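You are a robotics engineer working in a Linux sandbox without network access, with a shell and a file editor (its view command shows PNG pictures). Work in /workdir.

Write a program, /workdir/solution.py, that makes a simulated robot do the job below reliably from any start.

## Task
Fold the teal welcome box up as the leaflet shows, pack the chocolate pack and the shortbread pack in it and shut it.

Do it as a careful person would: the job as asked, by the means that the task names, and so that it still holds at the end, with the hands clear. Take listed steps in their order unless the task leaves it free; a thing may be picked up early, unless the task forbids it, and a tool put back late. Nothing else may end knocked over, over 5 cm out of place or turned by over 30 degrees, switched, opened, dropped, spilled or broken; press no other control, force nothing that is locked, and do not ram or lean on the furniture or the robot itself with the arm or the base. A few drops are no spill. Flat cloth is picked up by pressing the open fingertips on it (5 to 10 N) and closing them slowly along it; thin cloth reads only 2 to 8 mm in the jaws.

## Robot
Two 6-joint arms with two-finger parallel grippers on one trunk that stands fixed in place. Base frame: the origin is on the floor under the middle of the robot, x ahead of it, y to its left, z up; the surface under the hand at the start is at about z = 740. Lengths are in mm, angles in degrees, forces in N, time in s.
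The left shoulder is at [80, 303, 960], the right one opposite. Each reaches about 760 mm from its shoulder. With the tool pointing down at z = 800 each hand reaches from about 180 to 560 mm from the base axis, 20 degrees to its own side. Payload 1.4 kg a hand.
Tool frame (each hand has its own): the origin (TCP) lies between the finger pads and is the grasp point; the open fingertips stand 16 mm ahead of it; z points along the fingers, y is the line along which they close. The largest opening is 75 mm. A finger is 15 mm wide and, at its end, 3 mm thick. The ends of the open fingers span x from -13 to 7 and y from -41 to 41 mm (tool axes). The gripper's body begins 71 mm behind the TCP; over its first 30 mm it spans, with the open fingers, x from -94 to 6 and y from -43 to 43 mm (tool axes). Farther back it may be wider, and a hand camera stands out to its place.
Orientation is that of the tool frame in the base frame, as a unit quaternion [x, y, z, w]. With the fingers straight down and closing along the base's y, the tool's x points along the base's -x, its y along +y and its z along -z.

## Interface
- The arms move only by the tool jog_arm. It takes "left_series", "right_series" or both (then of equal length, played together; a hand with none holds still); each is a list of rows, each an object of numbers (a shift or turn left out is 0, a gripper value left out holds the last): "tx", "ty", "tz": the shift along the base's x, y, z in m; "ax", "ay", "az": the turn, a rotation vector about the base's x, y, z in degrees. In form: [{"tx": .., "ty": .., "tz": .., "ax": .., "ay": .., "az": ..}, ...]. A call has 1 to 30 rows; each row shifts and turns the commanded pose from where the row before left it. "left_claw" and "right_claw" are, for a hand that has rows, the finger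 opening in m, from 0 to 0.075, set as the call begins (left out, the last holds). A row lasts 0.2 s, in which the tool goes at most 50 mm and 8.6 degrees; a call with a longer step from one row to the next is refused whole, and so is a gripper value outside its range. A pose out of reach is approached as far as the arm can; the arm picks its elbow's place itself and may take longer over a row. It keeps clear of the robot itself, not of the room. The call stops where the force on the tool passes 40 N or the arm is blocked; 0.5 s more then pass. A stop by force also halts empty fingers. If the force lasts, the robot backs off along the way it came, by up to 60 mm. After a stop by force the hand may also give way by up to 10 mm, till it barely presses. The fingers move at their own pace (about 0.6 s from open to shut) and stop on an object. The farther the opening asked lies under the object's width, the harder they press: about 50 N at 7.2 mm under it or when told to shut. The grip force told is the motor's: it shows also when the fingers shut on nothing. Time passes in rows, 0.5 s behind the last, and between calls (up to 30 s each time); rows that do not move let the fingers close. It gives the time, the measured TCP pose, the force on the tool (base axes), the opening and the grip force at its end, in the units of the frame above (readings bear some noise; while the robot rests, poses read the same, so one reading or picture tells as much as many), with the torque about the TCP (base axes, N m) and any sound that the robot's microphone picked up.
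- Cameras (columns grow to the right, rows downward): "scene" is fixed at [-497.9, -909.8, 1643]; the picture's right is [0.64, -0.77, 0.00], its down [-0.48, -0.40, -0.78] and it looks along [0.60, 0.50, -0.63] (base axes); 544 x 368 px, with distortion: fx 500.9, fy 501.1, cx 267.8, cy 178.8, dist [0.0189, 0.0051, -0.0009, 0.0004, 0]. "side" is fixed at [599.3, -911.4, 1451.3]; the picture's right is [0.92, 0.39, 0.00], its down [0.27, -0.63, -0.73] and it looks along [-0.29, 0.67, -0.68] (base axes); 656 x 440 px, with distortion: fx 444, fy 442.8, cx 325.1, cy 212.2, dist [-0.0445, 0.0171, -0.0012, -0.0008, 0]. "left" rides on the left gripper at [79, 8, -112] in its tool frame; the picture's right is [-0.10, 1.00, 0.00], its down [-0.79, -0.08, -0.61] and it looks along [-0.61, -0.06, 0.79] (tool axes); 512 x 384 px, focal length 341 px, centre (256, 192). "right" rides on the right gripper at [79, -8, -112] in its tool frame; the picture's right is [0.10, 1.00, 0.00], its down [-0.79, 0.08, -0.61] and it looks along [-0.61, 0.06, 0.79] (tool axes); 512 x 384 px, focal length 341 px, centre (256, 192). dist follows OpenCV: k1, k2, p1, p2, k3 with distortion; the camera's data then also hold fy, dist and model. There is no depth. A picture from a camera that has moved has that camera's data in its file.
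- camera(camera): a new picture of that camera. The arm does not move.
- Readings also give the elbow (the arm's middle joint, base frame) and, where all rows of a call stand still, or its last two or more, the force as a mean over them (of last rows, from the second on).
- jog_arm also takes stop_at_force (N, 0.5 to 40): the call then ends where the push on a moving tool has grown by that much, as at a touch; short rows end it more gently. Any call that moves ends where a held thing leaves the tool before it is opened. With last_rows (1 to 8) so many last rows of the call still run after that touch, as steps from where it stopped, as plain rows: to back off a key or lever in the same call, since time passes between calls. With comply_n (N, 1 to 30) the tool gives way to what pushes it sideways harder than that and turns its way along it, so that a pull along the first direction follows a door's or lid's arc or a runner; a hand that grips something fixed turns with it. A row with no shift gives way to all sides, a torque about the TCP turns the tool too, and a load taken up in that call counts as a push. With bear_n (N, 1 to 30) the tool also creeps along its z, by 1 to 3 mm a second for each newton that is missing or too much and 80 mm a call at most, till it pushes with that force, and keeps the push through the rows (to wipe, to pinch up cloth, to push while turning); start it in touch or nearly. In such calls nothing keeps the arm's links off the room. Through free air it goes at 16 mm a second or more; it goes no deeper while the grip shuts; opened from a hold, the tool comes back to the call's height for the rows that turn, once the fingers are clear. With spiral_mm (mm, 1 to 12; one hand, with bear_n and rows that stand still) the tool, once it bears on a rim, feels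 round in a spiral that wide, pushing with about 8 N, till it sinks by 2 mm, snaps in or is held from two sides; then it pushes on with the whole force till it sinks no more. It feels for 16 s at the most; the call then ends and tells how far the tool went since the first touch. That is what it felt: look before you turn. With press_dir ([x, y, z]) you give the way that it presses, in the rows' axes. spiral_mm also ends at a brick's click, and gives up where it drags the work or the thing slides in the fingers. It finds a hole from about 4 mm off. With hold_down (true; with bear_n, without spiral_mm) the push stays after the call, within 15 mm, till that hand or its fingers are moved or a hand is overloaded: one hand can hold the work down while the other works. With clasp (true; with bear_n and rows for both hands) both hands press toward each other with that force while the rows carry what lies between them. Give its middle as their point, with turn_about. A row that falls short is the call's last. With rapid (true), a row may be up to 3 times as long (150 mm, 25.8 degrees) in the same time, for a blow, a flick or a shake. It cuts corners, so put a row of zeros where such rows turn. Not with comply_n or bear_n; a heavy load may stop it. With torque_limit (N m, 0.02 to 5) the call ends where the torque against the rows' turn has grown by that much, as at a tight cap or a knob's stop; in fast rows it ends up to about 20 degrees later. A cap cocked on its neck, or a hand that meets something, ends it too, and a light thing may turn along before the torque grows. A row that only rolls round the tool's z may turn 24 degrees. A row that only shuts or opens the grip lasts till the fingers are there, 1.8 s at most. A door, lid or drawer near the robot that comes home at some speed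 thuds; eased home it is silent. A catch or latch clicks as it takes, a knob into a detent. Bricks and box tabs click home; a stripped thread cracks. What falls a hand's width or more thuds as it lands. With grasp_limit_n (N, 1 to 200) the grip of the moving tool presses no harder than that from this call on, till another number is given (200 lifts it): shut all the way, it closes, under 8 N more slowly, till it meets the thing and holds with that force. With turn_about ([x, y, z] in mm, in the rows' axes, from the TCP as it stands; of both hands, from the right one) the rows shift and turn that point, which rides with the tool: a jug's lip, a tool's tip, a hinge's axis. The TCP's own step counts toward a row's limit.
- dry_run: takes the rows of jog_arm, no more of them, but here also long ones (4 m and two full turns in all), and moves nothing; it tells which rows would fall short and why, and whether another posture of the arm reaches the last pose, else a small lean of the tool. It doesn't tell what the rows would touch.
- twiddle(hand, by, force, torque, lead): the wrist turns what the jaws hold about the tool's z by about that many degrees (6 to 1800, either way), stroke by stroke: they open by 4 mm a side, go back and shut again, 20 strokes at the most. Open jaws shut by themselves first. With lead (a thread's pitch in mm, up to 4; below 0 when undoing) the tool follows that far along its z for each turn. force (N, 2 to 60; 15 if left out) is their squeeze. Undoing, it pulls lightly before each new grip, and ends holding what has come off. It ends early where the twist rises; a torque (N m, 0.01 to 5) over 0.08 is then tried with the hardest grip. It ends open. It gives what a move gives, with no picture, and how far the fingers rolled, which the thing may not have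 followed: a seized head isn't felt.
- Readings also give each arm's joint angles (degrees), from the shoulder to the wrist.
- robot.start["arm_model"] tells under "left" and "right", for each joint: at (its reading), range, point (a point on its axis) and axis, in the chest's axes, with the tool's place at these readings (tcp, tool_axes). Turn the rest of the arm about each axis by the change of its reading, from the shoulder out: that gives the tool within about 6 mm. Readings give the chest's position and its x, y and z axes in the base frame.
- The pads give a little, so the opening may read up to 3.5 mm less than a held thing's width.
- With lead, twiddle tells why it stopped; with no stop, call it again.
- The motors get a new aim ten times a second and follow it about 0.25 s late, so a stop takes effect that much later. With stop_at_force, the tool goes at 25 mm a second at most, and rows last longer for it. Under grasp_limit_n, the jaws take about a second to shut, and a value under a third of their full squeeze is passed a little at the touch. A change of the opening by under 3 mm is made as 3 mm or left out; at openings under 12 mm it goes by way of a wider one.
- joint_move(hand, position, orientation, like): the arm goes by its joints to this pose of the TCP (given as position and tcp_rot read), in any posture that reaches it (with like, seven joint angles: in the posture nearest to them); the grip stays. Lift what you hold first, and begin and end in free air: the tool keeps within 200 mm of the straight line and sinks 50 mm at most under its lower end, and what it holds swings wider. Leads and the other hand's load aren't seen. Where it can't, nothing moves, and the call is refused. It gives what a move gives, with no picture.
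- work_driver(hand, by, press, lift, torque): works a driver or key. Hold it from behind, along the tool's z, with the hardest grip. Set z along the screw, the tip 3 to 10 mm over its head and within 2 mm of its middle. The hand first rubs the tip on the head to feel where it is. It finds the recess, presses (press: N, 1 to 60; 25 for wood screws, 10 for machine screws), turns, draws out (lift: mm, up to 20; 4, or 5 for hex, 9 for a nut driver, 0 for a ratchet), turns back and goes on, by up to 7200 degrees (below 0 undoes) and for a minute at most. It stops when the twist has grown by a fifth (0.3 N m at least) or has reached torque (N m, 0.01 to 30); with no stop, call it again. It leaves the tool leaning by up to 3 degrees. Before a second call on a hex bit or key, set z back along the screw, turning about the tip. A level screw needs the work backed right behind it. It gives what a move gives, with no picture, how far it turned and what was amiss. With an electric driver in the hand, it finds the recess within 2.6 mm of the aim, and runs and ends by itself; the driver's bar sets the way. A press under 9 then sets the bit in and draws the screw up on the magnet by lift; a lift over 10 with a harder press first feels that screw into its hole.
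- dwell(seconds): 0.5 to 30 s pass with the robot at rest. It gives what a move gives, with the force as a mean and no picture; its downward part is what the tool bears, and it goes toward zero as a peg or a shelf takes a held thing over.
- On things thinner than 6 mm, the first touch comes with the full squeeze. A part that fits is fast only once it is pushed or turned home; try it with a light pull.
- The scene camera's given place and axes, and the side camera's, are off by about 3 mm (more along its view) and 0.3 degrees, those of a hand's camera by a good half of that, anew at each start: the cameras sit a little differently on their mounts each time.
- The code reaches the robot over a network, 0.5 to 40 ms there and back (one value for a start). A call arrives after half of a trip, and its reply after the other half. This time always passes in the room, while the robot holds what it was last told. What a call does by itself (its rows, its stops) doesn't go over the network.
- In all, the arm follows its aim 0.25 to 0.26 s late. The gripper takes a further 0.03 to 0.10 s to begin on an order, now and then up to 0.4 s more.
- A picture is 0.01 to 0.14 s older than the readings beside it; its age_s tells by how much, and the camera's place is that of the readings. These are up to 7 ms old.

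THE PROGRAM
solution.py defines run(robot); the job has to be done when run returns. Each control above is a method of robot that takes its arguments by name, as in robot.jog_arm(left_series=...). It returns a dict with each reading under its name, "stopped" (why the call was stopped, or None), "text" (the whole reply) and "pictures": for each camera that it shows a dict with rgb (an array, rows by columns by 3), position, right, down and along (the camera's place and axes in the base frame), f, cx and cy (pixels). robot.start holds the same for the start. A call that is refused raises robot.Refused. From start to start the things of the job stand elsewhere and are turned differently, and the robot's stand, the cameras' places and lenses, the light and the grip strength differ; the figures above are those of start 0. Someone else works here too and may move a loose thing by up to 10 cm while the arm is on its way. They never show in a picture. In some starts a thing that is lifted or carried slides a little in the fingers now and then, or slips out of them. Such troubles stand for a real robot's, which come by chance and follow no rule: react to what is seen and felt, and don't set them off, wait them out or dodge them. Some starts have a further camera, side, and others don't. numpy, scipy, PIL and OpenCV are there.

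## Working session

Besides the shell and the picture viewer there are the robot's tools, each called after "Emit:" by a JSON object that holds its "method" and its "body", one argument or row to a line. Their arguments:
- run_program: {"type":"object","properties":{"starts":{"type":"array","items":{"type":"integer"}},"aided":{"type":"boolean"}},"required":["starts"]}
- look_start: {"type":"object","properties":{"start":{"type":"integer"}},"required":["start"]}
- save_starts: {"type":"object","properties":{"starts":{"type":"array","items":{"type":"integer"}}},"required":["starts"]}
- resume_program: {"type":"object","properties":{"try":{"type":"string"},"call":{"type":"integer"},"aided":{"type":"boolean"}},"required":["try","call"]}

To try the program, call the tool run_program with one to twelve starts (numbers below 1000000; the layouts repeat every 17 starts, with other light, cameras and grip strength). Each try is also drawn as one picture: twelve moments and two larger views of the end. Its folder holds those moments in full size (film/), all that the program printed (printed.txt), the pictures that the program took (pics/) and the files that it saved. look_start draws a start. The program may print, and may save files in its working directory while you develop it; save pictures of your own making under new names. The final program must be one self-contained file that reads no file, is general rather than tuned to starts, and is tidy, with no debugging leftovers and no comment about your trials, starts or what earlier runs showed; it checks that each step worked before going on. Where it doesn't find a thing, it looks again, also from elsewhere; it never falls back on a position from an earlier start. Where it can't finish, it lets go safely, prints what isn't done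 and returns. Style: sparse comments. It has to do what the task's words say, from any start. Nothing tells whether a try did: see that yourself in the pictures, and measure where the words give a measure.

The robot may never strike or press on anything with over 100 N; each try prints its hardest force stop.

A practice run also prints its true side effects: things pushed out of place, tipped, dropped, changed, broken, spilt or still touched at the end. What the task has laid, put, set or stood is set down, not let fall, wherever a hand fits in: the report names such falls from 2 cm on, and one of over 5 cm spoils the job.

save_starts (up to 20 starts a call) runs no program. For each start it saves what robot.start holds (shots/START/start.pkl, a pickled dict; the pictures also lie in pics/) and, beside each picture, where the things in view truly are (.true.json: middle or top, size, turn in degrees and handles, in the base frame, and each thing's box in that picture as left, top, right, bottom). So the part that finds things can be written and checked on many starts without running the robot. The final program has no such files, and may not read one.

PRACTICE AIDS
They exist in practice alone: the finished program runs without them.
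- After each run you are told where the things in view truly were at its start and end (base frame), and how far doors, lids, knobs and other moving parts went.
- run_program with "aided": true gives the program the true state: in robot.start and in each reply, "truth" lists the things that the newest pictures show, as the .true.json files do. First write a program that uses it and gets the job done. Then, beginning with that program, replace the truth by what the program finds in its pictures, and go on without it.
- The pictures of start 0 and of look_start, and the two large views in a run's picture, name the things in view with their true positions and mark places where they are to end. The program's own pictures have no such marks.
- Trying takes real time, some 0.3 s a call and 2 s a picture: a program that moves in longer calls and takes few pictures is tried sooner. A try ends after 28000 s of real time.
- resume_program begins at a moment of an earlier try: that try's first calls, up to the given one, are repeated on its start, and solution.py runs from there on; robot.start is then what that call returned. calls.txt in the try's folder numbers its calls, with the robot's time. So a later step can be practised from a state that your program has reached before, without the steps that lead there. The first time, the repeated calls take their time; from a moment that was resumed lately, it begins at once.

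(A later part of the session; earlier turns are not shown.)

```bash
cd /workdir/dev; cat arm.py; cat harness.py xb.py x21.py
```

```text
from kin import *
from functools import lru_cache

# ---------------------------------------------------------------- arms

RAD = np.pi / 180
UP = np.array([0, 0, 1.0])
# Calibration: joint zeros, base shift, base tilt, sag, backlash, link lengths, camera shift and turn.
CAL_MEAN = np.r_[np.zeros(11), np.array([0.05, 0, 0.5, 0.5]) * RAD, np.full(6, -0.1 * RAD), np.zeros(10)]
CAL_SD = np.r_[np.array([2, 1.5, 1.5, 3.5, 3.5, 3.5]) * RAD, 10, 10, 10, 0.5 * RAD, 0.5 * RAD,
               np.array([0.12, 0.12, 0.6, 0.6]) * RAD, np.full(6, 0.08 * RAD), 1.5, 1.5, 1.5, 1.5,
               1.2, 1.2, 1.2, np.full(3, 0.2 * RAD)]
STIFF = np.array([80, 80, 80, 10, 10, 10.0])
# How far each joint trails its command: by friction, by friction under load, at rest, and by sag under load.
TRAIL_MEAN = np.array([[0.45, 1.55, 0.9, 1.15, 1.2, 0.8], [0, 0.3, 0, 0, 0, 0], [0, -0.2, 0.3, -0.15, 0, 0], [0] * 6]).T * RAD
TRAIL_SD = np.array([[0.15, 0.3, 0.25, 0.3, 0.3, 0.25], [0.01, 0.2, 0.05, 0.1, 0.05, 0.05],
                     [0.05, 0.5, 0.6, 0.3, 0.1, 0.1], [0.01, 0.3, 0.2, 0.3, 0.15, 0.15]]).T * RAD
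LOAD_MID, LOAD_SPAN = np.array([0, 7.5, 4.6, 0.3, 0, 0]), np.array([1, 4, 1, 0.6, 0.4, 0.4])


JITTER = np.array([0.08, 0.1, 0.2, 0.12, 0.1, 0.1]) * RAD
JOINT_SETS = [np.array([k >> j & 1 for j in range(6)], bool) for k in range(1, 64)]


def gravity(hand, q):
    return joint_loads(hand, tuple(q))


@lru_cache(8)
def joint_loads(hand, q):
    o, axes, _, R = chain(hand, q)
    centres = np.array([(o[1] + o[2]) / 2, (o[2] + o[3]) / 2, (o[3] + o[4]) / 2,
                        o[4] + 20 * R[:, 2], o[4] + 75 * R[:, 2]])
    weight = np.array([14.4, 9.6, 4.6, 3.9, 6.9]) / 1000
    lever = [weight[max(j - 1, 0):] @ (centres[max(j - 1, 0):] - o[j]) for j in range(6)]
    return np.array([a[1] * m[0] - a[0] * m[1] for a, m in zip(axes, lever)])


def jacobian(hand, q, point=(0, 0, 0)):
    o, axes, p, R = chain(hand, q)
    return np.vstack([np.cross(axes, p + R @ point - o).T, axes.T])


def real_fk(hand, q, cal, way=0.0):
    """The true tool pose at the motor readings q, the joints having last moved in the sense of way."""
    load = gravity(hand, q)
    q = q + cal[:6] + cal[15:21] * way
    q[1:5] += cal[11:15] * load[1:5]
    R = rx(cal[9]) @ ry(cal[10]) @ rz(q[0])
    p = np.array([60, 300 * SIGN[hand], 960]) + cal[6:9] + 20 * R[:, 0]
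    R = R @ ry(q[1])
    p = p + (264 + cal[21]) * R[:, 2]
    R = R @ ry(q[2])
    p = p + R @ [245 + cal[22], 0, 60]
    R = R @ ry(q[3])
    p = p + (74 + cal[23]) * R[:, 0]
    R = R @ rz(q[4]) @ rx(q[5])
    return p + R @ [166.3 + cal[24], 0, -44], R @ TOOL0


def finger_points(width, side):
    """Convex pieces of one finger, in the tool frame."""
    levels = [(16, -5, 3), (0, -20, 6.5), (-40, -57, 20), (-58, -94, 27), (-72, -94, 27)]
    rings = [[(x, side * (width / 2 + y), z) for x in (6.5, x0) for y in (0, thick)] for z, x0, thick in levels]
    return [np.array(a + b, float) for a, b in zip(rings, rings[1:])]


def cuboid(lo, hi):
    return np.array([(x, y, z) for x in (lo[0], hi[0]) for y in (lo[1], hi[1]) for z in (lo[2], hi[2])], float)


def hand_pieces(width):
    half = max(45, width / 2 + 27)
    return finger_points(width, 1) + finger_points(width, -1) + [
        cuboid((-94, -half, -101), (7, half, -60)), cuboid((-80, -32, -200), (-13, 32, -101)),
        cuboid((-15, -14, -131), (75, 14, -117)), cuboid((72, -24, -142), (106, 24, -106))]


def arm_links(hand, q):
    """The ends of the links and of the wrist's motor, all about 42 mm in radius."""
    o, axes, _, _ = chain(hand, q)
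    knee = o[2] + rz(q[0]) @ ry(q[1] + q[2]) @ [55, 0, 58]
    return np.array([(o[1], o[2]), (o[2], knee), (knee, o[3]), (o[3], o[4]), (o[4], o[4] + 76 * axes[4])])


def arm_spine(hand, q):
    return np.vstack([np.linspace(a, b, int(np.linalg.norm(b - a) / 36) + 2)[1:] for a, b in arm_links(hand, q)])


class Arm:
    def __init__(self, hand, start):
        self.hand = hand
        self.cal = CAL_MEAN.copy()
        self.trail, self.trail_var = TRAIL_MEAN.copy(), np.array([np.diag(sd ** 2) for sd in TRAIL_SD])
        self.cmd = read_pose(start, hand)
        self.synced = True
        self.read(start)
        self.aim, self.push = self.q.copy(), np.zeros(6)
        p, R = self.cmd
        cam = start['pictures'][hand]
        self.mount = (R.T @ (cam['position'] - p), R.T @ camera_axes(cam))

    def read(self, reply):
        self.q = ik(self.hand, *read_pose(reply, self.hand))[0]
        self.width, self.grip = reply[self.hand + '_width'], reply[self.hand + '_grip_force']
        self.force = np.array(reply[self.hand + '_wrist_force'])
        self.behind = ik(self.hand, *self.cmd)[0] - self.q
        lag, sag = self.band(self.q)
        self.way = np.clip((self.behind - sag) / (0.3 * lag), -1, 1)

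    def band(self, q):
        """Half the width and the middle of the band of commands that leave each joint standing at q."""
        load = (gravity(self.hand, q) - LOAD_MID) / LOAD_SPAN
        return self.trail[:, 0] + self.trail[:, 1] * load, self.trail[:, 2] + self.trail[:, 3] * load

    def learn(self, moved):
        """Refine the bands after a free move that ended with these joint steps."""
        load = (gravity(self.hand, self.q) - LOAD_MID) / LOAD_SPAN
        for j in np.flatnonzero(np.abs(moved) > 0.7 * RAD):
            h = np.array([self.push[j], self.push[j] * load[j], 1, load[j]])
            gain = self.trail_var[j] @ h / (h @ self.trail_var[j] @ h + (0.25 * RAD) ** 2)
            self.trail[j] += gain * np.clip(self.behind[j] - h @ self.trail[j], -RAD, RAD)
            self.trail_var[j] += np.diag([1, 0, 4, 0]) * (0.02 * RAD) ** 2 - np.outer(gain, h @ self.trail_var[j])

    def pose(self):
        return real_fk(self.hand, self.q, self.cal, self.way)

    def camera(self, cal):
        p, R = real_fk(self.hand, self.q, cal, self.way)
        return p + R @ (self.mount[0] + cal[25:28]), R @ rot(cal[28:31]) @ self.mount[1]

    def solve(self, p, R):
        """Motor angles that bring the true tool to this pose, and their margin."""
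        pn, Rn = np.array(p, float), R
        for _ in range(4):
            q = ik(self.hand, pn, Rn)[0]
            pt, Rt = real_fk(self.hand, q, self.cal)
            pn, Rn = pn + p - pt, R @ Rt.T @ Rn
        return ik(self.hand, pn, Rn)

    def strain(self, q, force, point=(0, 0, 16)):
        """How far the joints' commands must lead for a push, kept short of what counts as a blocked arm."""
        lead = jacobian(self.hand, q, point)[:3].T @ force / 1000 / STIFF
        return lead * min(1, 112 / (np.linalg.norm(jacobian(self.hand, q)[:3] @ lead) + 1e-9))

    def command(self, q, force=None, point=(0, 0, 16)):
        """The command that leads the joints to q against their friction, with a push of the tool's point on top."""
        self.push = np.clip(self.push + (q - self.aim) / (0.08 * RAD), -1, 1)
        self.aim = q
        strain = np.zeros(6)
        if force is not None:
            strain = self.strain(q, force, point)
            if force[2] < -2:
                self.push[1] = 1
        lag, sag = self.band(q)
        return np.clip(q + strain + lag * self.push + sag, Q_LO + 0.02, Q_HI - 0.02)

    def row(self, q):
        p, R = fk(self.hand, q)
        step = np.r_[(p - self.cmd[0]) / 1000, np.degrees(rotvec(R @ self.cmd[1].T))]
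        self.cmd = (p, R)
        return step


def claw_value(width):
    return float(np.clip(width, 0, 75)) / 1000


def camera_axes(cam):
    return Rot.from_matrix(np.c_[cam['right'], cam['down'], cam['along']]).as_matrix()


def between(a, b, t):
    return a[0] + (np.asarray(b[0], float) - a[0]) * t, rot(rotvec(b[1] @ a[1].T) * t) @ a[1]


def line(a, b, step=25.0, turn=5.0):
    """Poses from a (left out) to b, at most step mm and turn degrees apart."""
    n = max(np.linalg.norm(np.subtract(b[0], a[0])) / step, np.linalg.norm(rotvec(b[1] @ a[1].T)) / RAD / turn, 1)
    n = int(np.ceil(n))
    return [between(a, b, (k + 1) / n) for k in range(n)]


class Trouble(Exception):
    pass


class Rig:
    """Both arms, moved by true tool poses."""

    def __init__(self, robot):
        self.robot = robot
        self.arms = {h: Arm(h, robot.start) for h in SIGN}
        self.heard = ''

    def take(self, reply):
        for arm in self.arms.values():
            if arm.hand + '_position' in reply:
                arm.read(reply)
            if reply.get('stopped'):
                arm.synced = False
        self.heard += ' '.join(s for s in reply['text'].split('\n') if 'heard' in s)
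        if reply.get('stopped'):
            raise Trouble(reply['stopped'].split(';')[0])
        return reply

    def sync(self, arm):
        p, R = fk(arm.hand, arm.q)
        arm.cmd, arm.synced = (p, R), True
        arm.aim, arm.push = arm.q.copy(), np.zeros(6)
        self.take(self.robot.joint_move(hand=arm.hand, position=p.tolist(),
                                        orientation=Rot.from_matrix(R).as_quat().tolist()))

    def play(self, commands, claws=None, rest=1, **options):
        """Send joint commands, a list for each hand; those of two hands are played together."""
        n = max(len(c) for c in commands.values())
        steps = {h: [] for h in commands}
        for k in range(n):
            new = {h: self.arms[h].row(c[min(k, len(c) - 1)]) for h, c in commands.items()}
            parts = int(np.ceil(max(max(np.linalg.norm(s[:3]) / 0.048, np.linalg.norm(s[3:]) / 8.4, 1e-9)
                                    for s in new.values())))
            for h, s in new.items():
                steps[h] += [s / parts] * parts
        for h in steps:
            steps[h] += [np.zeros(6)] * rest
        for k in range(0, len(next(iter(steps.values()))), 30):
            args = {h + '_series': [dict(zip(('tx', 'ty', 'tz', 'ax', 'ay', 'az'), map(float, s))) for s in rows[k:k + 30]]
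                    for h, rows in steps.items()}
            args.update({h + '_claw': claw_value(w) for h, w in (claws or {}).items()})
            reply = self.take(self.robot.jog_arm(**args, **options))
            if 'out of reach' in reply['text']:
                for h in commands:
                    self.arms[h].synced = False
                return False
        return True

    def follow(self, paths, claws=None, force=None, rest=1, point=(0, 0, 16), **options):
        """Lead the hands through true poses, one each row."""
        commands = {}
        for h, path in paths.items():
            arm = self.arms[h]
            if not arm.synced:
                self.sync(arm)
            commands[h] = [arm.command(arm.solve(*pose[:2])[0], pose[2] if len(pose) > 2 else (force or {}).get(h), point)
                           for pose in path]
        return self.play(commands, claws, rest, **options)

    def target(self, hand):
        arm = self.arms[hand]
        return real_fk(hand, arm.aim if arm.synced else arm.q, arm.cal)

    def go(self, hand, p, R, step=25.0, turn=5.0, claw=None, force=None, rest=1, **options):
        return self.follow({hand: line(self.target(hand), (p, R), step, turn)}, None if claw is None else {hand: claw},
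                           {hand: force}, rest, **options)

    def grip(self, hand, width, rows=3, **options):
        return self.take(self.robot.jog_arm(**{hand + '_series': [{'tx': 0.0}] * rows, hand + '_claw': claw_value(width)}, **options))

    def land(self, hand, p, R, point, rise=12.0, within=1.8, care=np.diag([1.0, 1, 0])):
        """Set a point of the hand down, and again with a correction while the readings put it beside its place."""
        shift = np.zeros(3)
        for k in range(5):
            self.go(hand, p + shift + rise * UP, R, 12, rest=0)
            self.go(hand, p + shift - 3 * UP, R, 5)
            at, axes = self.arms[hand].pose()
            error = care @ (p + R @ point - at - axes @ point)
            if np.linalg.norm(error) < within + 0.3 * k:
                break
            shift += 0.85 * error
        return error

    def settle(self, hand, p, R, within=1.0, tries=5, point=(0, 0, 16), lever=25):
        """Bring a point of a free hand to its place by the readings, with the joints that answer best."""
        arm = self.arms[hand]
        goal = p + R @ point
        for k in range(tries + 1):
            at, axes = arm.pose()
            error = np.r_[goal - at - axes @ point, lever * rotvec(R @ axes.T)]
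            if np.linalg.norm(error) < within or k == tries:
                return np.linalg.norm(error)
            J = jacobian(hand, arm.q, point) * np.repeat([1, lever], 3)[:, None]
            lag, sag = arm.band(arm.q)
            taut = (arm.behind - sag) / lag
            reach = np.linalg.norm(J[:3], axis=0)
            best = (np.inf, None)
            for use in JOINT_SETS:
                step = np.zeros(6)
                step[use] = np.linalg.solve(J[:, use].T @ J[:, use] + 100 * np.eye(use.sum()), J[:, use].T @ error)
                doubt = JITTER * reach * np.where(taut * np.sign(step) > 0.6, 1, 1.6) * use
                cost = ((J @ step - error) ** 2).sum() + (doubt ** 2).sum()
                best = min(best, (cost, step), key=lambda b: b[0])
            step, now = best[1], arm.q + arm.behind
            fresh = arm.q + step + sag + 0.9 * lag * np.sign(step)
            nudge = np.where(taut * np.sign(step) > 0.8, now + step, fresh)
            arm.aim, arm.push = arm.q + step, np.where(step != 0, np.sign(step), np.clip(taut, -1, 1))
            self.play({hand: [np.where(step != 0, nudge, now)]})


import pickle as _pk, copy as _cp, os as _os
np.set_printoptions(precision=1, suppress=True, linewidth=200)
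_LOG = open('log.txt', 'w'); MOCK = bool(_os.environ.get('MOCK'))
def log(*a):
    print(*a, file=_LOG, flush=True)
class Spy:
    def __init__(self, robot, n=0):
        self._r, self.n, self.start, self.Refused = robot, n, robot.start, robot.Refused
        self.truth, self.trace, self.job, self.t, self.loud, self.said = {}, [], None, 0, 0, {}
        self.note(robot.start)
    def note(self, r):
        for t in r.get('truth') or []:
            self.truth[t['name'].replace('teal welcome ', '')] = t
    def __getattr__(self, name):
        f = getattr(self._r, name)
        def call(**k):
            r = f(**k); self.n += 1; self.note(r); self.t = r.get('time', self.t)
            extra = [l for l in r['text'].split('\n') if l and not l.startswith(('stops so far', 'time', 'left_', 'right_', 'chest', 'right joints', 'left joints', 'taken', 'stops so far'))]
            if extra:
                self.loud = getattr(self, 'loud', 0) + 1 if 'out of reach' in extra[0] else 0
                if self.loud < 4: log('   !', self.n, name, ' | '.join(extra).replace('out of reach, approached as far as the arm can', 'short')[:260])
            self.trace.append((self.n, name, k, {a: b for a, b in r.items() if a != 'pictures'}, {h: (a.cmd, a.push.copy(), a.synced) for h, a in self.job.arms.items()} if self.job else None))
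            return r
        return call
    SHORT = {'right side': 'side+', 'left side': 'side-', 'right front ear': 'front ear+', 'left front ear': 'front ear-', 'right back ear': 'back ear+', 'left back ear': 'back ear-', 'front wall': 'front', 'wall top': 'top', 'inner wall': 'inner', 'back wall': 'back', 'lid': 'lid', 'lid flap': 'flap', 'right lid wing': 'wing+', 'left lid wing': 'wing-'}
    def angles(self):
        return {s: self.truth['box ' + n]['now'] for n, s in self.SHORT.items() if 'box ' + n in self.truth}
    def pack_error(self, name, pack):
        t = self.truth.get(name + ' pack')
        if not t or not pack: return '-'
        return f"err {(pack.centre - t['centre']).round(0)} {(pack.yaw / RAD - t['yaw'] + 90) % 180 - 90:.0f} true {t['centre']} y{t['yaw']:.0f} t{t['tilt']}"
    def tell(self):
        b = self.truth.get('box')
        if not b: return ''
        return f"T {b['centre'][0]:.0f},{b['centre'][1]:.0f} y{b['yaw']:.0f} " + (f"z{b['centre'][2]:.0f} t{b['tilt']} " if b['tilt'] or b['centre'][2] > 743 else '') + self.news()
    def news(self):
        out = {k: v for k, v in self.angles().items() if abs(v - self.said.get(k, 0)) > 1.6}; self.said.update(out)
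        return ' '.join(f"{k.replace('ront ','').replace('ack ','')}={v:.0f}" for k, v in out.items())
def save(job, tag, say=True):
    d = {'arms': {h: dict(a.__dict__) for h, a in job.arms.items()}, 'x': job.belief.x, 'P': job.belief.P, 'n': job.robot.n, 'truth': job.robot.truth,
         'job': {k: v for k, v in job.__dict__.items() if k not in ('arms', 'belief', 'robot', 'packs')}, 'packs': {n: dict(p.__dict__) for n, p in job.packs.items()}}
    _pk.dump(d, open(f'ck_{tag}.pkl', 'wb'))
    if say: log('== checkpoint', tag, 'call', job.robot.n, 't', job.robot.t)
def load(cls, robot, path):
    d = _pk.load(open(path, 'rb')); job = cls.__new__(cls); job.__dict__.update(d['job'])
    job.robot = Spy(robot, d['n']); job.robot.truth = {**d['truth'], **job.robot.truth}; job.robot.job = job; job.arms = {}
    for h, a in d['arms'].items():
        job.arms[h] = Arm.__new__(Arm); job.arms[h].__dict__.update({k: v for k, v in a.items() if not hasattr(Arm, k)})
    job.packs = {}
    for n, p in d.get('packs', {}).items(): job.packs[n] = Pack.__new__(Pack); job.packs[n].__dict__.update(p)
    job.rim = getattr(job, 'rim', np.array([150, 500.])); job.belief = Belief(job.arms, job.packs); job.belief.x, job.belief.P = d['x'], d['P']
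    if MOCK: robot.adopt(job)
    return job
def finish(job):
    _pk.dump(job.robot.trace, open('trace.pkl', 'wb'))

_look = Cell.look
def _logged_look(self, name, *sweep):
    if MOCK: return True
    pic = self.picture(name)
    _pk.dump((name, pic, {h: dict(a.__dict__) for h, a in self.arms.items()}, self.belief.x.copy(), self.belief.P.copy(), dict(self.robot.truth)), open(f'v{self.robot.n:03d}.pkl', 'wb'))
    v, share = self.belief.update(name, pic, *sweep)
    log('look', self.robot.n, name, round(share, 2), self.belief.place[:2], round(self.belief.place[2] / RAD, 1), 'err', ' '.join(f"{k.replace('ront ','').replace('ack ','')}{self.belief.angle(k) - v:+.0f}" for k, v in self.robot.angles().items() if abs(self.belief.angle(k) - v) > 2.5), '|', self.robot.tell())
    return share > SURE
Cell.look = _logged_look
def snap(self, name):
    if MOCK: return
    pic = self.picture(name)
    _pk.dump((name, pic, {h: dict(a.__dict__) for h, a in self.arms.items()}, self.belief.x.copy(), self.belief.P.copy(), dict(self.robot.truth)), open(f'v{self.robot.n:03d}.pkl', 'wb'))
Cell.snap = snap
def _note(self, tag, P=None, *more):
    s = ''
    if hasattr(P, 'foot'):
        A = self.arms[P.hand]; t = P.tips(A) - P.origin
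        s = f"in {t[0] @ P.out:.1f} {t[0][2]:.1f} out {t[1] @ P.out:.1f} {t[1][2]:.1f} w {A.width} g {A.grip} F {A.force[2]:.0f}"
    elif isinstance(P, str):
        A = self.arms[P]; p, R = A.pose(); s = f'tip {self.in_box(p + 16 * R[:, 2])} w {A.width}'
    log(self.robot.n, tag, s, *more, self.robot.tell())
Cell.note = _note
def tell_angles(J, guess={}):
    for n, a in (guess if MOCK else J.robot.angles()).items(): J.belief.expect(n, a, 1.5)
_check = Cell.check
def _told_check(J, hand, name, spread=10.0):
    if MOCK: J.survey(hand); return J.belief.angle(name)
    n = J.robot.n; _check(J, hand, name, spread)
    log('   seen', name, round(J.belief.angle(name)), 'true', round(J.robot.angles().get(name, -99)), 'in', J.robot.n - n)
    return J.belief.angle(name)
Cell.check = _told_check
def begin(robot):
    robot = Spy(robot); J = Job(robot); robot.job = J
    return J
def resume(robot, path):
    J = load(Job, robot, '/workdir/runs/' + path)
    for a in J.arms.values():
        if not MOCK and a.hand + '_position' in robot.start: a.read(robot.start)
    return J
def guarded(J, f):
    import traceback, time
    t = time.process_time()
    try: f()
    except Trouble as e: log('END', e)
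    except Exception: log(traceback.format_exc())
    finally: log('cpu', round(time.process_time() - t), 'calls', J.robot.n, 'time', J.robot.t); finish(J)
def run(robot):
    J = begin(robot)
    def f():
        J.explore(); save(J, 'cal'); J.finish()
    guarded(J, f)
```

```bash
cd /workdir/dev; cat folds.py
```

```text
from job import *

# ---------------------------------------------------------------- moves

LENGTH = {'side': 49.2, 'front': 49.2, 'inner': 48.1, 'top': 54.8, 'flap': 40.8, 'wing': 40.8, 'front ear': 60.7, 'back ear': 56.7}
PLACES = {'side': (0, -35, 35), 'inner': (0, -15, 15), 'top': (0, -15, 15), 'flap': (0, -40, 40), 'wing': (222, 205, 240)}

FRONT = ['front', 'top', 'inner']


def kind(name):
    return name.strip('+-')


def carried_by(name):
    return [n for n, moved in zip(NAMES, MOVED_BY[:, CREASES.index(name)]) if moved]


def sets_to(angle):
    """Where a crease comes to rest after it has been held at an angle."""
    return max(0.65 * (angle - 11), 0)


def lowest_corner(R, ys):
    corners = np.array([(x, y, 16.0) for x in (-5, 6) for y in ys])
    return corners[(corners @ R[2]).argmin()]


def give(cell, hand, pose, push):
    """How far the arm yields to a push."""
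    q = ik(hand, *pose)[0]
    return np.linalg.norm(jacobian(hand, q)[:3] @ cell.arms[hand].strain(q, push / 10)) * 10


def wrapped(angle, period=2 * np.pi):
    return (angle + period / 2) % period - period / 2


class Hold:
    """Shut fingers pressing on a point; given a path of points, they take what they press on along it."""

    def __init__(self, cell, force, hand, path, turn, lean, spin):
        self.hand, self.push, self.options = hand, -force * UP, (hand, turn, lean, spin)
        ahead = bearing(hand, np.mean(path, 0))
        self.R = leaning(ahead + turn, lean, ahead + spin)
        self.tip = lowest_corner(self.R, (-3, 3))
        self.path = np.array(path) - self.R @ self.tip
        self.p = self.path[0]
        self.cost = give(cell, hand, (self.p, self.R), self.push) / 300

    def outline(self):
        return [(p, self.R, 0, self.push) for p in self.path[::4]] + [(self.p + 60 * UP, self.R, 0, 0 * UP)]

    def stance(self):
        return [(self.p, self.R)]


class Crease:
    """A panel's crease in the room, at one place along it."""

    def __init__(self, state, name, shift):
        parent, at, axis, _ = PANELS[name]
        R, t = panel_frame(state, parent)
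        self.length = LENGTH.get(kind(name))
        self.origin = R @ [*np.add(at, np.abs(axis) * shift), 0] + t
        self.axis, self.normal = R @ [*axis, 0], R[:, 2]
        self.out = np.cross(self.normal, self.axis)

    def along(self, angle):
        return self.out * np.cos(angle * RAD) + self.normal * np.sin(angle * RAD)


class Pinch(Crease):
    """One fingertip stands on the lying card behind a crease, while the other takes the panel's edge up and over."""
    push = -20 * UP

    def __init__(self, cell, name, rest, back, top, hand, flip, lean, shift):
        super().__init__(cell.belief.state, name, shift)
        self.hand, self.flip, self.rest, self.back, self.top = hand, flip, rest, back, top
        self.options = (hand, flip, lean, shift, top, round(back))
        self.reach = self.length * np.cos(rest * RAD)
        self.wide = 75 if rest > 50 else self.reach + back + 3
        self.R = frame(-UP + np.tan(lean * RAD) * self.axis, -flip * self.out)
        self.corner = lowest_corner(self.R, [0])[0]
        self.foot = self.origin - back * self.out + HALF * UP
        self.cost = (abs(shift - PLACES[kind(name)][0]) / 1000 + abs(lean) / 200 - top / 60 +
                     give(cell, hand, self.pose(top, 50), self.push) / 350)

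    def tip(self, width, outer=False):
        return np.array([self.corner, self.flip * (-width / 2 if outer else width / 2 + 3), 16])

    def tips(self, arm):
        p, R = arm.pose()
        return np.array([self.tip(arm.width, outer) for outer in (False, True)]) @ R.T + p

    def pose(self, roll, width, height=0.0):
        R = rot(self.axis * roll * RAD) @ self.R
        return self.foot + height * UP - R @ self.tip(width), R

    def holding(self, angle):
        """The roll and the opening at which the outer finger holds the panel at an angle."""
        roll = np.clip(angle - 80, 0, self.top)
        tilt = (angle - roll) * RAD
        if tilt < np.pi / 2:
            return roll, self.back * np.cos(roll * RAD) + self.length * np.cos(tilt) - 3
        return roll, (self.back * np.sin(angle * RAD) + HALF * (1 + np.cos(angle * RAD))) / np.sin(tilt) - 3

    def outline(self):
        rise = self.length * np.sin(self.rest * RAD) + 25
        return [(*self.pose(roll, width, height), width, self.push * (height == 0))
                for roll, width, height in ((0, self.wide, rise), (-3, self.wide, 0), (self.top, self.wide, 0),
                                            (self.top, self.wide if self.back < 12 else 12, 0))]


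class Grip:
    """A panel held by its faces and taken through shapes of the box. A stage is a shape (degrees by crease, or a place),
    a lift in N that leads the hand on the way there, and the seconds for which the shape is held."""
    opening, thickness, squeeze = 30, 3.0, 0

    def __init__(self, cell, name, hand, flip, lean, shift, radius, stages, cost, held=None):
        self.name, self.hand, self.stages, self.cost, self.options = name, hand, stages, cost, (hand, flip, lean, shift, stages[1][0])
        if name == 'front':
            self.opening, self.thickness, self.squeeze = 36, 9.7, 3
        at, axis = (np.array([*part, 0.0]) for part in PANELS[name][1:3])
        out = np.cross(UP, axis)
        self.R = frame(-out * np.cos(lean * RAD) + axis * np.sin(lean * RAD), flip * UP)
        self.tip = np.array([6.0 if self.R[:, 0] @ out < 0 else -5.0, 0, 16])
        self.p = at + np.abs(axis) * shift + radius * out + (self.thickness / 2 - HALF) * UP - self.R @ self.tip
        self.states, self.held = [cell.belief.state], held or len(stages)
        for shape, _, _ in stages:
            self.states.append(shaped(self.states[-1], shape))
        del self.states[0]

    def pose(self, state, back=0.0):
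        R, t = panel_frame(state, self.name)
        return R @ (self.p - back * self.R[:, 2]) + t, R @ self.R

    def steps(self, k, degrees=6.0):
        a, b = self.states[k - 1:k + 1]
        far = np.linalg.norm(self.pose(a)[0] - self.pose(b)[0]) / 2.5
        return np.linspace(a, b, int(max(np.abs(b - a)[2:].max() / RAD, far) / degrees) + 2)[1:]

    def approach(self):
        return [self.pose(self.states[0], back) for back in (45, 0)]

    def outline(self, shared=False):
        states = [state for k in range(1, self.held if shared else len(self.states)) for state in self.steps(k, 36)]
        return [(*pose, self.opening, 0 * UP) for pose in self.approach()] + [(*self.pose(state), 3, 0 * UP) for state in states] + [
            (*self.pose(self.states[-1], 45), 30, 0 * UP)] * (not shared or self.held == len(self.states))


class Prop(Grip):
    """A grip on a standing wall that steadies the box, and can tip it so that its lying panels come off the table."""

    def __init__(self, cell, name, tilt, force, hand, flip, lean, shift):
        super().__init__(cell, name, hand, flip, lean, shift, 24, [({}, 0, 0), (tilt, 0, 0), ({'pitch': 0, 'roll': 0}, 0, 0)],
                         abs(lean) / 200 + abs(shift) / 500)
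        self.force = force

    def bearing(self, state):
        """Flat on the table, the box is pressed down: by the push near the wall, and by a lean of the wall beyond it."""
        if state[-2:].any():
            return (*self.pose(np.r_[self.states[0][:-2], state[-2:]]), 0 * UP)
        return (*self.pose(shaped(self.states[0], {'front': 94})), -self.force * UP)

    def stance(self):
        return [self.pose(state) for state in self.states[:2]]


class Scoop(Grip, Crease):
    """A grip on a panel that lies low: one finger goes behind its edge, and it rights itself between the closing fingers."""
    opening = 66

    def __init__(self, cell, name, rest, hand, flip, lean, shift, stages, cost, held=None):
        Crease.__init__(self, shaped(cell.belief.state, stages[0][0]), name, shift)
        self.rest, self.low = rest, stages[0][0][name]
        room = self.edge(rest)[2] - TABLE - 3 * self.along(self.low + 90)[2] - 1
        self.depth = min(room / max(self.along(self.low)[2], 0.1), 0.42 * self.length, 18)
        self.gap = np.clip(room - self.depth, 8, 15)
        super().__init__(cell, name, hand, flip, lean, shift, self.length - self.depth, stages, cost, held)

    def edge(self, angle):
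        return self.origin + self.along(angle) * self.length - self.along(angle + 90) * HALF

    def behind(self, angle, width, depth, gap=0.0):
        R = self.pose(self.states[0])[1]
        return self.edge(angle) - depth * self.along(self.low) + (width / 2 - gap) * self.along(self.low + 90) - R @ self.tip, R

    def approach(self):
        return [self.behind(self.rest, self.opening, depth, self.gap) for depth in (-25, -4, self.depth + 1)]


# ---------------------------------------------------------------- folding


class Folder(Cell):
    def wait(self, seconds):
        self.take(self.robot.dwell(seconds=seconds))

    def presses(self, hand, paths, force, leans=(20, 40)):
        return self.choose([Hold(self, force, hand, path, turn, lean, spin) for path in paths
                            for turn in (-60, -30, 0, 30, 60) for lean in leans for spin in (90, 180, 270)], ())

    def weights(self, hand, spots, force):
        """Ways to hold the card down at one of these spots."""
        return self.presses(hand, [[self.spot(x, y, 2 * HALF)] for x, y in spots], force)

    def props(self, hand, names, force, **tilt):
        return [prop for name in names for prop in self.choose(
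            [Prop(self, name, tilt, force, hand, flip, lean, shift) for flip in (1, -1) for lean in range(-45, 46, 15) for shift in (-30, 0, 30)],
            FRONT if name == 'front' else [name])]

    def match(self, moves, skip, holds=None, room=20):
        """The best move, the hold of the other hand that goes with it, and how well they fit."""
        moves = self.choose(moves(), skip)[:14]
        if not moves or holds is None:
            return (moves[0], None, moves[0].fit) if moves else (None, None, 0.0)
        holds, best, merit = holds(), (None, None, 0.0), -np.inf
        for move in moves:
            space = self.beside(move)
            for hold in holds:
                if min(move.fit, hold.fit) - move.cost - hold.cost > merit:
                    fit = min(move.fit, hold.fit, *((space.gaps(space.arm.solve(*pose)[0], 0)[1] - room) / 25 for pose in hold.stance()))
                    if fit > 0 and fit - move.cost - hold.cost > merit:
                        best, merit = (move, hold, fit), fit - move.cost - hold.cost
        return best

    def plan(self, purpose, moves, skip, holds=None, room=20, stay=False):
        """Choose a move and set the other hand to its hold, or out of the way. The box is moved where nothing fits."""
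        move, hold, fit = self.match(moves, skip, holds, room)
        if move is None and not stay:
            here, fits = self.belief.place.copy(), []
            places = self.places(here)[1:25]
            for place in places:
                self.belief.place[:] = place
                fits.append(self.match(moves, skip, holds, room)[2])
                if fits[-1] > 0.3:
                    break
            self.belief.place[:] = here
            self.note('arranged', None, np.round(fits, 2))
            if any(fits):
                self.shift(places[np.argmax(fits)])
                move, hold, fit = self.match(moves, skip, holds, room)
        if move is None:
            raise Trouble(f'no hand can {purpose}')
        self.note(purpose, None, move.options, hold and hold.options, round(fit, 2))
        self.park(move.hand if hold else OTHER[move.hand])
        if hold:
            self.hold(hold)
        return move, hold

    def places(self, wish):
        """Places to which the box can be slid, those nearest to the wish first."""
        here = self.belief.place
        local = box_cloud(np.zeros(3), self.belief.angles)[::3]
        things = cKDTree(np.vstack([self.fixtures] + [surface(pack.corners(), 6) for pack in self.loose().values()]))

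        def gap(place):
            return min(things.query(local @ rz(place[2]).T + [*place[:2], 0], distance_upper_bound=30)[0].min(), 30)
        steps = [np.array([x, y, turn]) for x in range(-60, 61, 20) for y in range(-60, 61, 30) for turn in range(-30, 31, 10)]
        places, least = [], min(gap(here) - 6, 6)
        for step in sorted(steps, key=lambda step: np.linalg.norm(step / [20, 30, 10])):
            way = np.r_[wish[:2] - here[:2], wrapped(wish[2] - here[2])] + step * [1, 1, RAD]
            base = OUTLINES[0] @ rz((here + way)[2]).T
            if (here + way)[0] + base[:, 0].min() > self.rim[0] - 5 and gap(here + way) > 12 and all(gap(here + way * t) > least for t in (0.2, 0.4, 0.6, 0.8)):
                places.append(here + way)
                if len(places) == 25:
                    break
        return places

    def loose(self):
        """The packs that are not in the box."""
        return {name: pack for name, pack in self.packs.items() if np.abs(self.in_box(pack.centre)[:2]).max() > 80}

    def bring(self, x, y, yaw):
        """Slide the box as near to a place as there is room."""
        for _ in range(4):
            places = self.places(np.array([x, y, yaw * RAD]))
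            if not places:
                raise Trouble('there is no room for the box')
            if (np.abs(places[0] - self.belief.place) < [9, 18, 5 * RAD]).all():
                return
            self.shift(places[0])

    def shift(self, place):
        """Slide the box by a wall that stands, or else under both hands."""
        walls = ['front'] if self.belief.angle('inner') > 70 else [name for name in ('side+', 'side-') if self.belief.angle(name) > 65]
        if not walls:
            return self.drag(place)
        self.locate(self.work('move the box', lambda: [
            Grip(self, name, hand, flip, lean, shift, 25, [({}, 0, 0), ({'place': place}, 0, 0)], abs(lean) / 200 + abs(shift) / 300)
            for name in walls for hand in SIGN for flip in (1, -1) for lean in range(-45, 46, 15) for shift in (-30, 0, 30)], NAMES, stay=True))

    def drag(self, place):
        here = self.belief.place.copy()
        for share in (1, 0.5, 0.25):
            places = np.linspace(here, here + share * (place - here), 9)
            lefts, rights = (self.presses(hand, [[rz(at[2]) @ [0, y, 0] + [*at[:2], TABLE + 2 * HALF] for at in places] for y in ys], 7, (10, 25, 40))[:12]
                             for hand, ys in (('left', (-106, -50)), ('right', (200, 106))))
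            for pair in sorted(((a, b) for a in lefts for b in rights), key=lambda pair: sum(hold.cost - hold.fit for hold in pair)):
                postures = [[self.arms[hold.hand].solve(p, hold.R)[0] for p in hold.path[::4]] for hold in pair]
                if all(self.space('left', (), [(b, 0)]).gaps(a, 0)[1] > 25 for a, b in zip(*postures)):
                    self.note('drag', None, share, pair[0].options, pair[1].options, round(pair[0].fit, 2), round(pair[1].fit, 2))
                    self.park('right')
                    self.slide(pair)
                    self.belief.place[:] = places[-1]
                    self.belief.loosen(6, 3)
                    self.park('right')
                    return self.locate('left')
        raise Trouble('the hands cannot slide the box')

    def slide(self, holds):
        """Press on something and take it along the holds' paths."""
        for hold in holds:
            self.hold(hold)
        starts = [self.arms[hold.hand].pose()[0] for hold in holds]
        ways = [hold.path[-1] - hold.p for hold in holds]
        forces = {hold.hand: hold.push - 0.35 * hold.push[2] * way / (np.linalg.norm(way) + 5) for hold, way in zip(holds, ways)}
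        steps = np.linspace(0, 8, int(np.abs(ways).max() / 10) + 3)
        self.follow({hold.hand: [(np.array([np.interp(t, range(9), part) for part in hold.path.T]), hold.R) for t in steps] for hold in holds}, force=forces)
        extra = np.zeros((len(holds), 3))
        for _ in range(4):
            short = (np.add(starts, ways) - [self.arms[hold.hand].pose()[0] for hold in holds]) * [1, 1, 0]
            self.note(' short', None, *short[:, :2])
            if np.abs(short).max() < 4:
                break
            extra += np.clip(short, -20, 20)
            self.follow({hold.hand: [(hold.path[-1] + more, hold.R)] * 2 for hold, more in zip(holds, extra)}, force=forces)
        for hold in holds:
            hold.p = np.r_[self.arms[hold.hand].pose()[0][:2], hold.p[2]]
        self.follow({hold.hand: [(hold.p, hold.R, hold.push)] * 2 for hold in holds})
        for hold in holds:
            self.unhold(hold)

    def hold(self, hold):
        hand = hold.hand
        if isinstance(hold, Prop):
            if not self.seize(hold):
                self.release(hold, hold.states[0])
                raise Trouble(f'the {hold.name} was missed')
            self.follow({hand: [hold.bearing(state) for state in hold.steps(1, 3)]}, rest=2)
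            self.belief.tilt = hold.states[1][-2:]
            self.note('tipped', hand, np.degrees(rotvec(self.arms[hand].pose()[1] @ hold.pose(hold.states[0])[1].T)))
            return
        self.travel(hand, hold.p + 30 * UP, hold.R, 0)
        self.go(hand, hold.p - UP, hold.R, 8)
        self.follow({hand: [(hold.p - UP, hold.R, share * hold.push) for share in (0.25, 0.5, 0.75, 1)]}, point=hold.tip)

    def unhold(self, hold):
        if isinstance(hold, Prop):
            flat, tilt = hold.states[0], self.belief.tilt
            self.follow({hold.hand: [hold.pose(np.r_[flat[:-2], tilt * share]) for share in np.linspace(1, 0, 6 if tilt.any() else 2)]})
            self.belief.tilt = np.zeros(2)
            return self.release(hold, flat)
        self.follow({hold.hand: [(hold.p, hold.R, share * hold.push) for share in (0.6, 0.3, 0)] +
                     [(hold.p + height * UP, hold.R) for height in (10, 25, 45, 60)]}, point=hold.tip)

    def pinch_for(self, name, rest, back):
        def pinches():
            options = [Pinch(self, name, rest, back, top, hand, flip, lean, shift) for hand in SIGN for flip in (1, -1)
                       for top in (24, 30, 36) for lean in (-35, -25, -12, 12, 25, 35) for shift in PLACES[kind(name)]]
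            return [pinch for pinch in options if (pinch.foot + (pinch.wide if rest < 50 else 0) * pinch.out)[0] > self.rim[0] + 4]
        return self.plan(f'bend the {name}', pinches, carried_by(name))[0]

    def stand(self, pinch, rolls, width, claw=None, share=1.0, rest=0):
        """Roll and open the hand about its standing fingertip."""
        self.follow({pinch.hand: [pinch.pose(roll, width, -1) for roll in rolls]}, claw and {pinch.hand: claw},
                    {pinch.hand: share * pinch.push}, rest, pinch.tip(width))

    def anchor(self, pinch):
        hand, width = pinch.hand, pinch.wide
        self.travel(hand, *pinch.outline()[0][:3])
        self.land(hand, *pinch.pose(2, width), pinch.tip(width), care=np.outer(pinch.out, pinch.out))
        self.stand(pinch, [2], width, share=0.5)
        self.stand(pinch, [2], width)
        if self.arms[hand].force[2] < 19:
            pinch.push = pinch.push * min(21 / max(self.arms[hand].force[2], 1), 1.35)
            self.stand(pinch, [2], width)

    def nip(self, pinch):
        """Bring the outer fingertip down till it all but touches the table, and close till it meets the edge."""
        arm, roll, claw, drop = self.arms[pinch.hand], 2.0, pinch.wide, 1.6
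        for _ in range(26):
            before = pinch.tips(arm)
            missing = drop - before[0, 2] + before[1, 2]
            if missing > 0.25 and claw == pinch.wide and roll > -9 or missing < -1.2 and claw == pinch.wide:
                roll -= np.sign(missing) * np.clip(0.8 * abs(missing), 0.5, 2)
                self.stand(pinch, [roll], claw)
                continue
            claw -= 3.1
            self.stand(pinch, [roll] * 2, claw, claw)
            inner, outer = (pinch.tips(arm) - before) @ pinch.out
            self.note(' nip', pinch, round(roll, 1))
            if arm.grip > 5:
                return roll, claw
            if inner > 0.5 - outer or claw < pinch.reach - 6:
                drop += 1 if claw < pinch.reach - 6 else -0.9
                roll, claw = roll + 2.5, pinch.wide
                self.stand(pinch, [roll] * 2, claw, claw)
                if abs((pinch.tips(arm)[0] - pinch.foot) @ pinch.out) > 5:
                    break
        return roll, claw

    def leave(self, pinch, roll, width):
        hand, now = pinch.hand, self.arms[pinch.hand].width
        for w in np.linspace(now, width, int((width - now) / 14) + 2)[1:]:
            self.stand(pinch, [roll], w, w, 0.6)
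        self.stand(pinch, [roll], width, share=0.25)
        self.follow({hand: [pinch.pose(roll * (1 - k / 8), width, 12 * k) for k in range(1, 7)]})

    def pry(self, name):
        """Pinch a lying panel between its edge and its crease, and roll it up till it keeps a bend."""
        pinch = self.pinch_for(name, max(self.belief.angle(name), 0), 8)
        arm = self.arms[pinch.hand]
        self.anchor(pinch)
        roll, claw = self.nip(pinch)
        pinch.foot = pinch.foot + pinch.out * ((pinch.tips(arm)[0] - pinch.foot) @ pinch.out)
        trace = []
        for k, ahead in enumerate(np.linspace(roll + 2, pinch.top, 9)):
            if arm.grip < 1.5:
                break
            roll = ahead
            self.stand(pinch, [roll - 2 * (k > 0), roll], arm.width)
            while k == 0 and 3 < arm.grip < 10 and arm.width > pinch.reach:
                claw -= 3.1
                self.grip(pinch.hand, claw, 2)
            trace.append(f'{arm.width:.0f}/{arm.grip:.0f}')
        self.note(f' roll {roll:.0f}', None, *trace)
        self.wait(6 if roll > 10 else 0.5)
        self.leave(pinch, roll, claw + 12)
        self.belief.expect(name, sets_to(pinch.rest + roll), 10)
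        return self.check(pinch.hand, name)

    def seize(self, grip):
        hand, (first, *others) = grip.hand, grip.approach()
        self.travel(hand, *first, grip.opening)
        for pose in others:
            self.go(hand, *pose, 7)
        if isinstance(grip, Scoop):
            width = min(grip.depth * np.tan((grip.low - grip.rest) * RAD) + 18, 56) if grip.rest < grip.low else 30
            self.follow({hand: [grip.behind(grip.rest, width, grip.depth + 1, 3)]}, {hand: width})
            self.follow({hand: [grip.behind(a, 3, grip.depth + 2) for a in np.linspace(grip.rest, grip.low, 3)]}, {hand: 0}, rest=2)
        else:
            self.grip(hand, grip.squeeze, 2)
        self.note('shut', hand, self.arms[hand].grip)
        return 0.4 * grip.thickness < self.arms[hand].width < grip.thickness + 2.5

    def release(self, grip, state):
        self.grip(grip.hand, self.arms[grip.hand].width + 28)
        self.go(grip.hand, *grip.pose(state, 45), 12)

    def work(self, purpose, grips, skip, holds=None, stay=False):
        """Carry out the best of the grips, with the other hand in one of the holds."""
        grip, hold = self.plan(purpose, grips, skip, holds, stay=stay)
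        hand, state = grip.hand, grip.states[0]
        for k, (shape, lift, seconds) in list(enumerate(grip.stages))[1:] if self.seize(grip) else ():
            if k == grip.held:
                self.unhold(hold)
                self.park(hold.hand)
                hold = None
            lead = next(iter(shape)) if lift else 'base'
            paths = {hand: [(*grip.pose(state), lift * panel_frame(state, lead)[0][:, 2]) for state in grip.steps(k)]}
            if isinstance(hold, Prop) and (grip.states[k] != state)[-2:].any():
                paths[hold.hand] = [hold.bearing(state) for state in grip.steps(k)]
            self.follow(paths)
            state = grip.states[k]
            self.belief.tilt = state[-2:]
            self.note(f'stage {k}', hand)
            if seconds:
                self.wait(seconds)
        self.release(grip, state)
        if hold:
            if self.belief.tilt.any():
                self.go(hand, *grip.pose(state, 80), 15)
            self.unhold(hold)
        if state is not grip.states[0]:
            self.belief.assume(state)
        return hand

    def turn_up(self, name):
        """Take a side by its faces and hold it over till the crease has set."""
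        rest = self.belief.angle(name)
        hand = self.work(f'take hold of the {name}', lambda: [
            Scoop(self, name, rest, hand, flip, lean, shift, [({name: low}, 0, 0), ({name: high}, 0, 9), ({name: sets_to(high) + 4}, 0, 0)],
                  0.03 * bool(shift) + abs(lean) / 200 + (low - high) / 60)
            for hand in SIGN for flip in (1, -1) for low in (65, 72, 80) for high in (110, 120, 130, 140)
            for lean in range(-45, 46, 15) for shift in PLACES[kind(name)]], carried_by(name))
        return self.check(hand, name)

    def press_over(self, name, goal, back):
        """Close the fingers on a standing panel till it lies over at an angle, and hold it there till the crease has set."""
        rest = self.belief.angle(name)
        pinch = self.pinch_for(name, rest, back)
        self.anchor(pinch)
        arm, claw = self.arms[pinch.hand], pinch.wide
        for angle in np.r_[rest, np.linspace(90, goal + 8, 7)]:
            roll, width = pinch.holding(angle)
            claw = min(width, claw - 3.1)
            self.stand(pinch, [roll], claw)
            self.grip(pinch.hand, claw, 1)
            if angle > goal - 5:
                self.note(f' over {angle:.0f}', pinch)
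            if angle > goal - 15 and arm.grip > 3:
                break
        self.wait(10)
        self.leave(pinch, roll, 70)
        self.belief.expect(name, sets_to(goal), 10)
        return self.check(pinch.hand, name)

    def crease(self, name, goal, back):
        """The next step in working a panel up from the table and over toward the goal angle."""
        angle = self.belief.angle(name)
        if angle < 18:
            self.pry(name)
        elif angle < 48:
            self.turn_up(name)
        else:
            self.press_over(name, goal, back)
```

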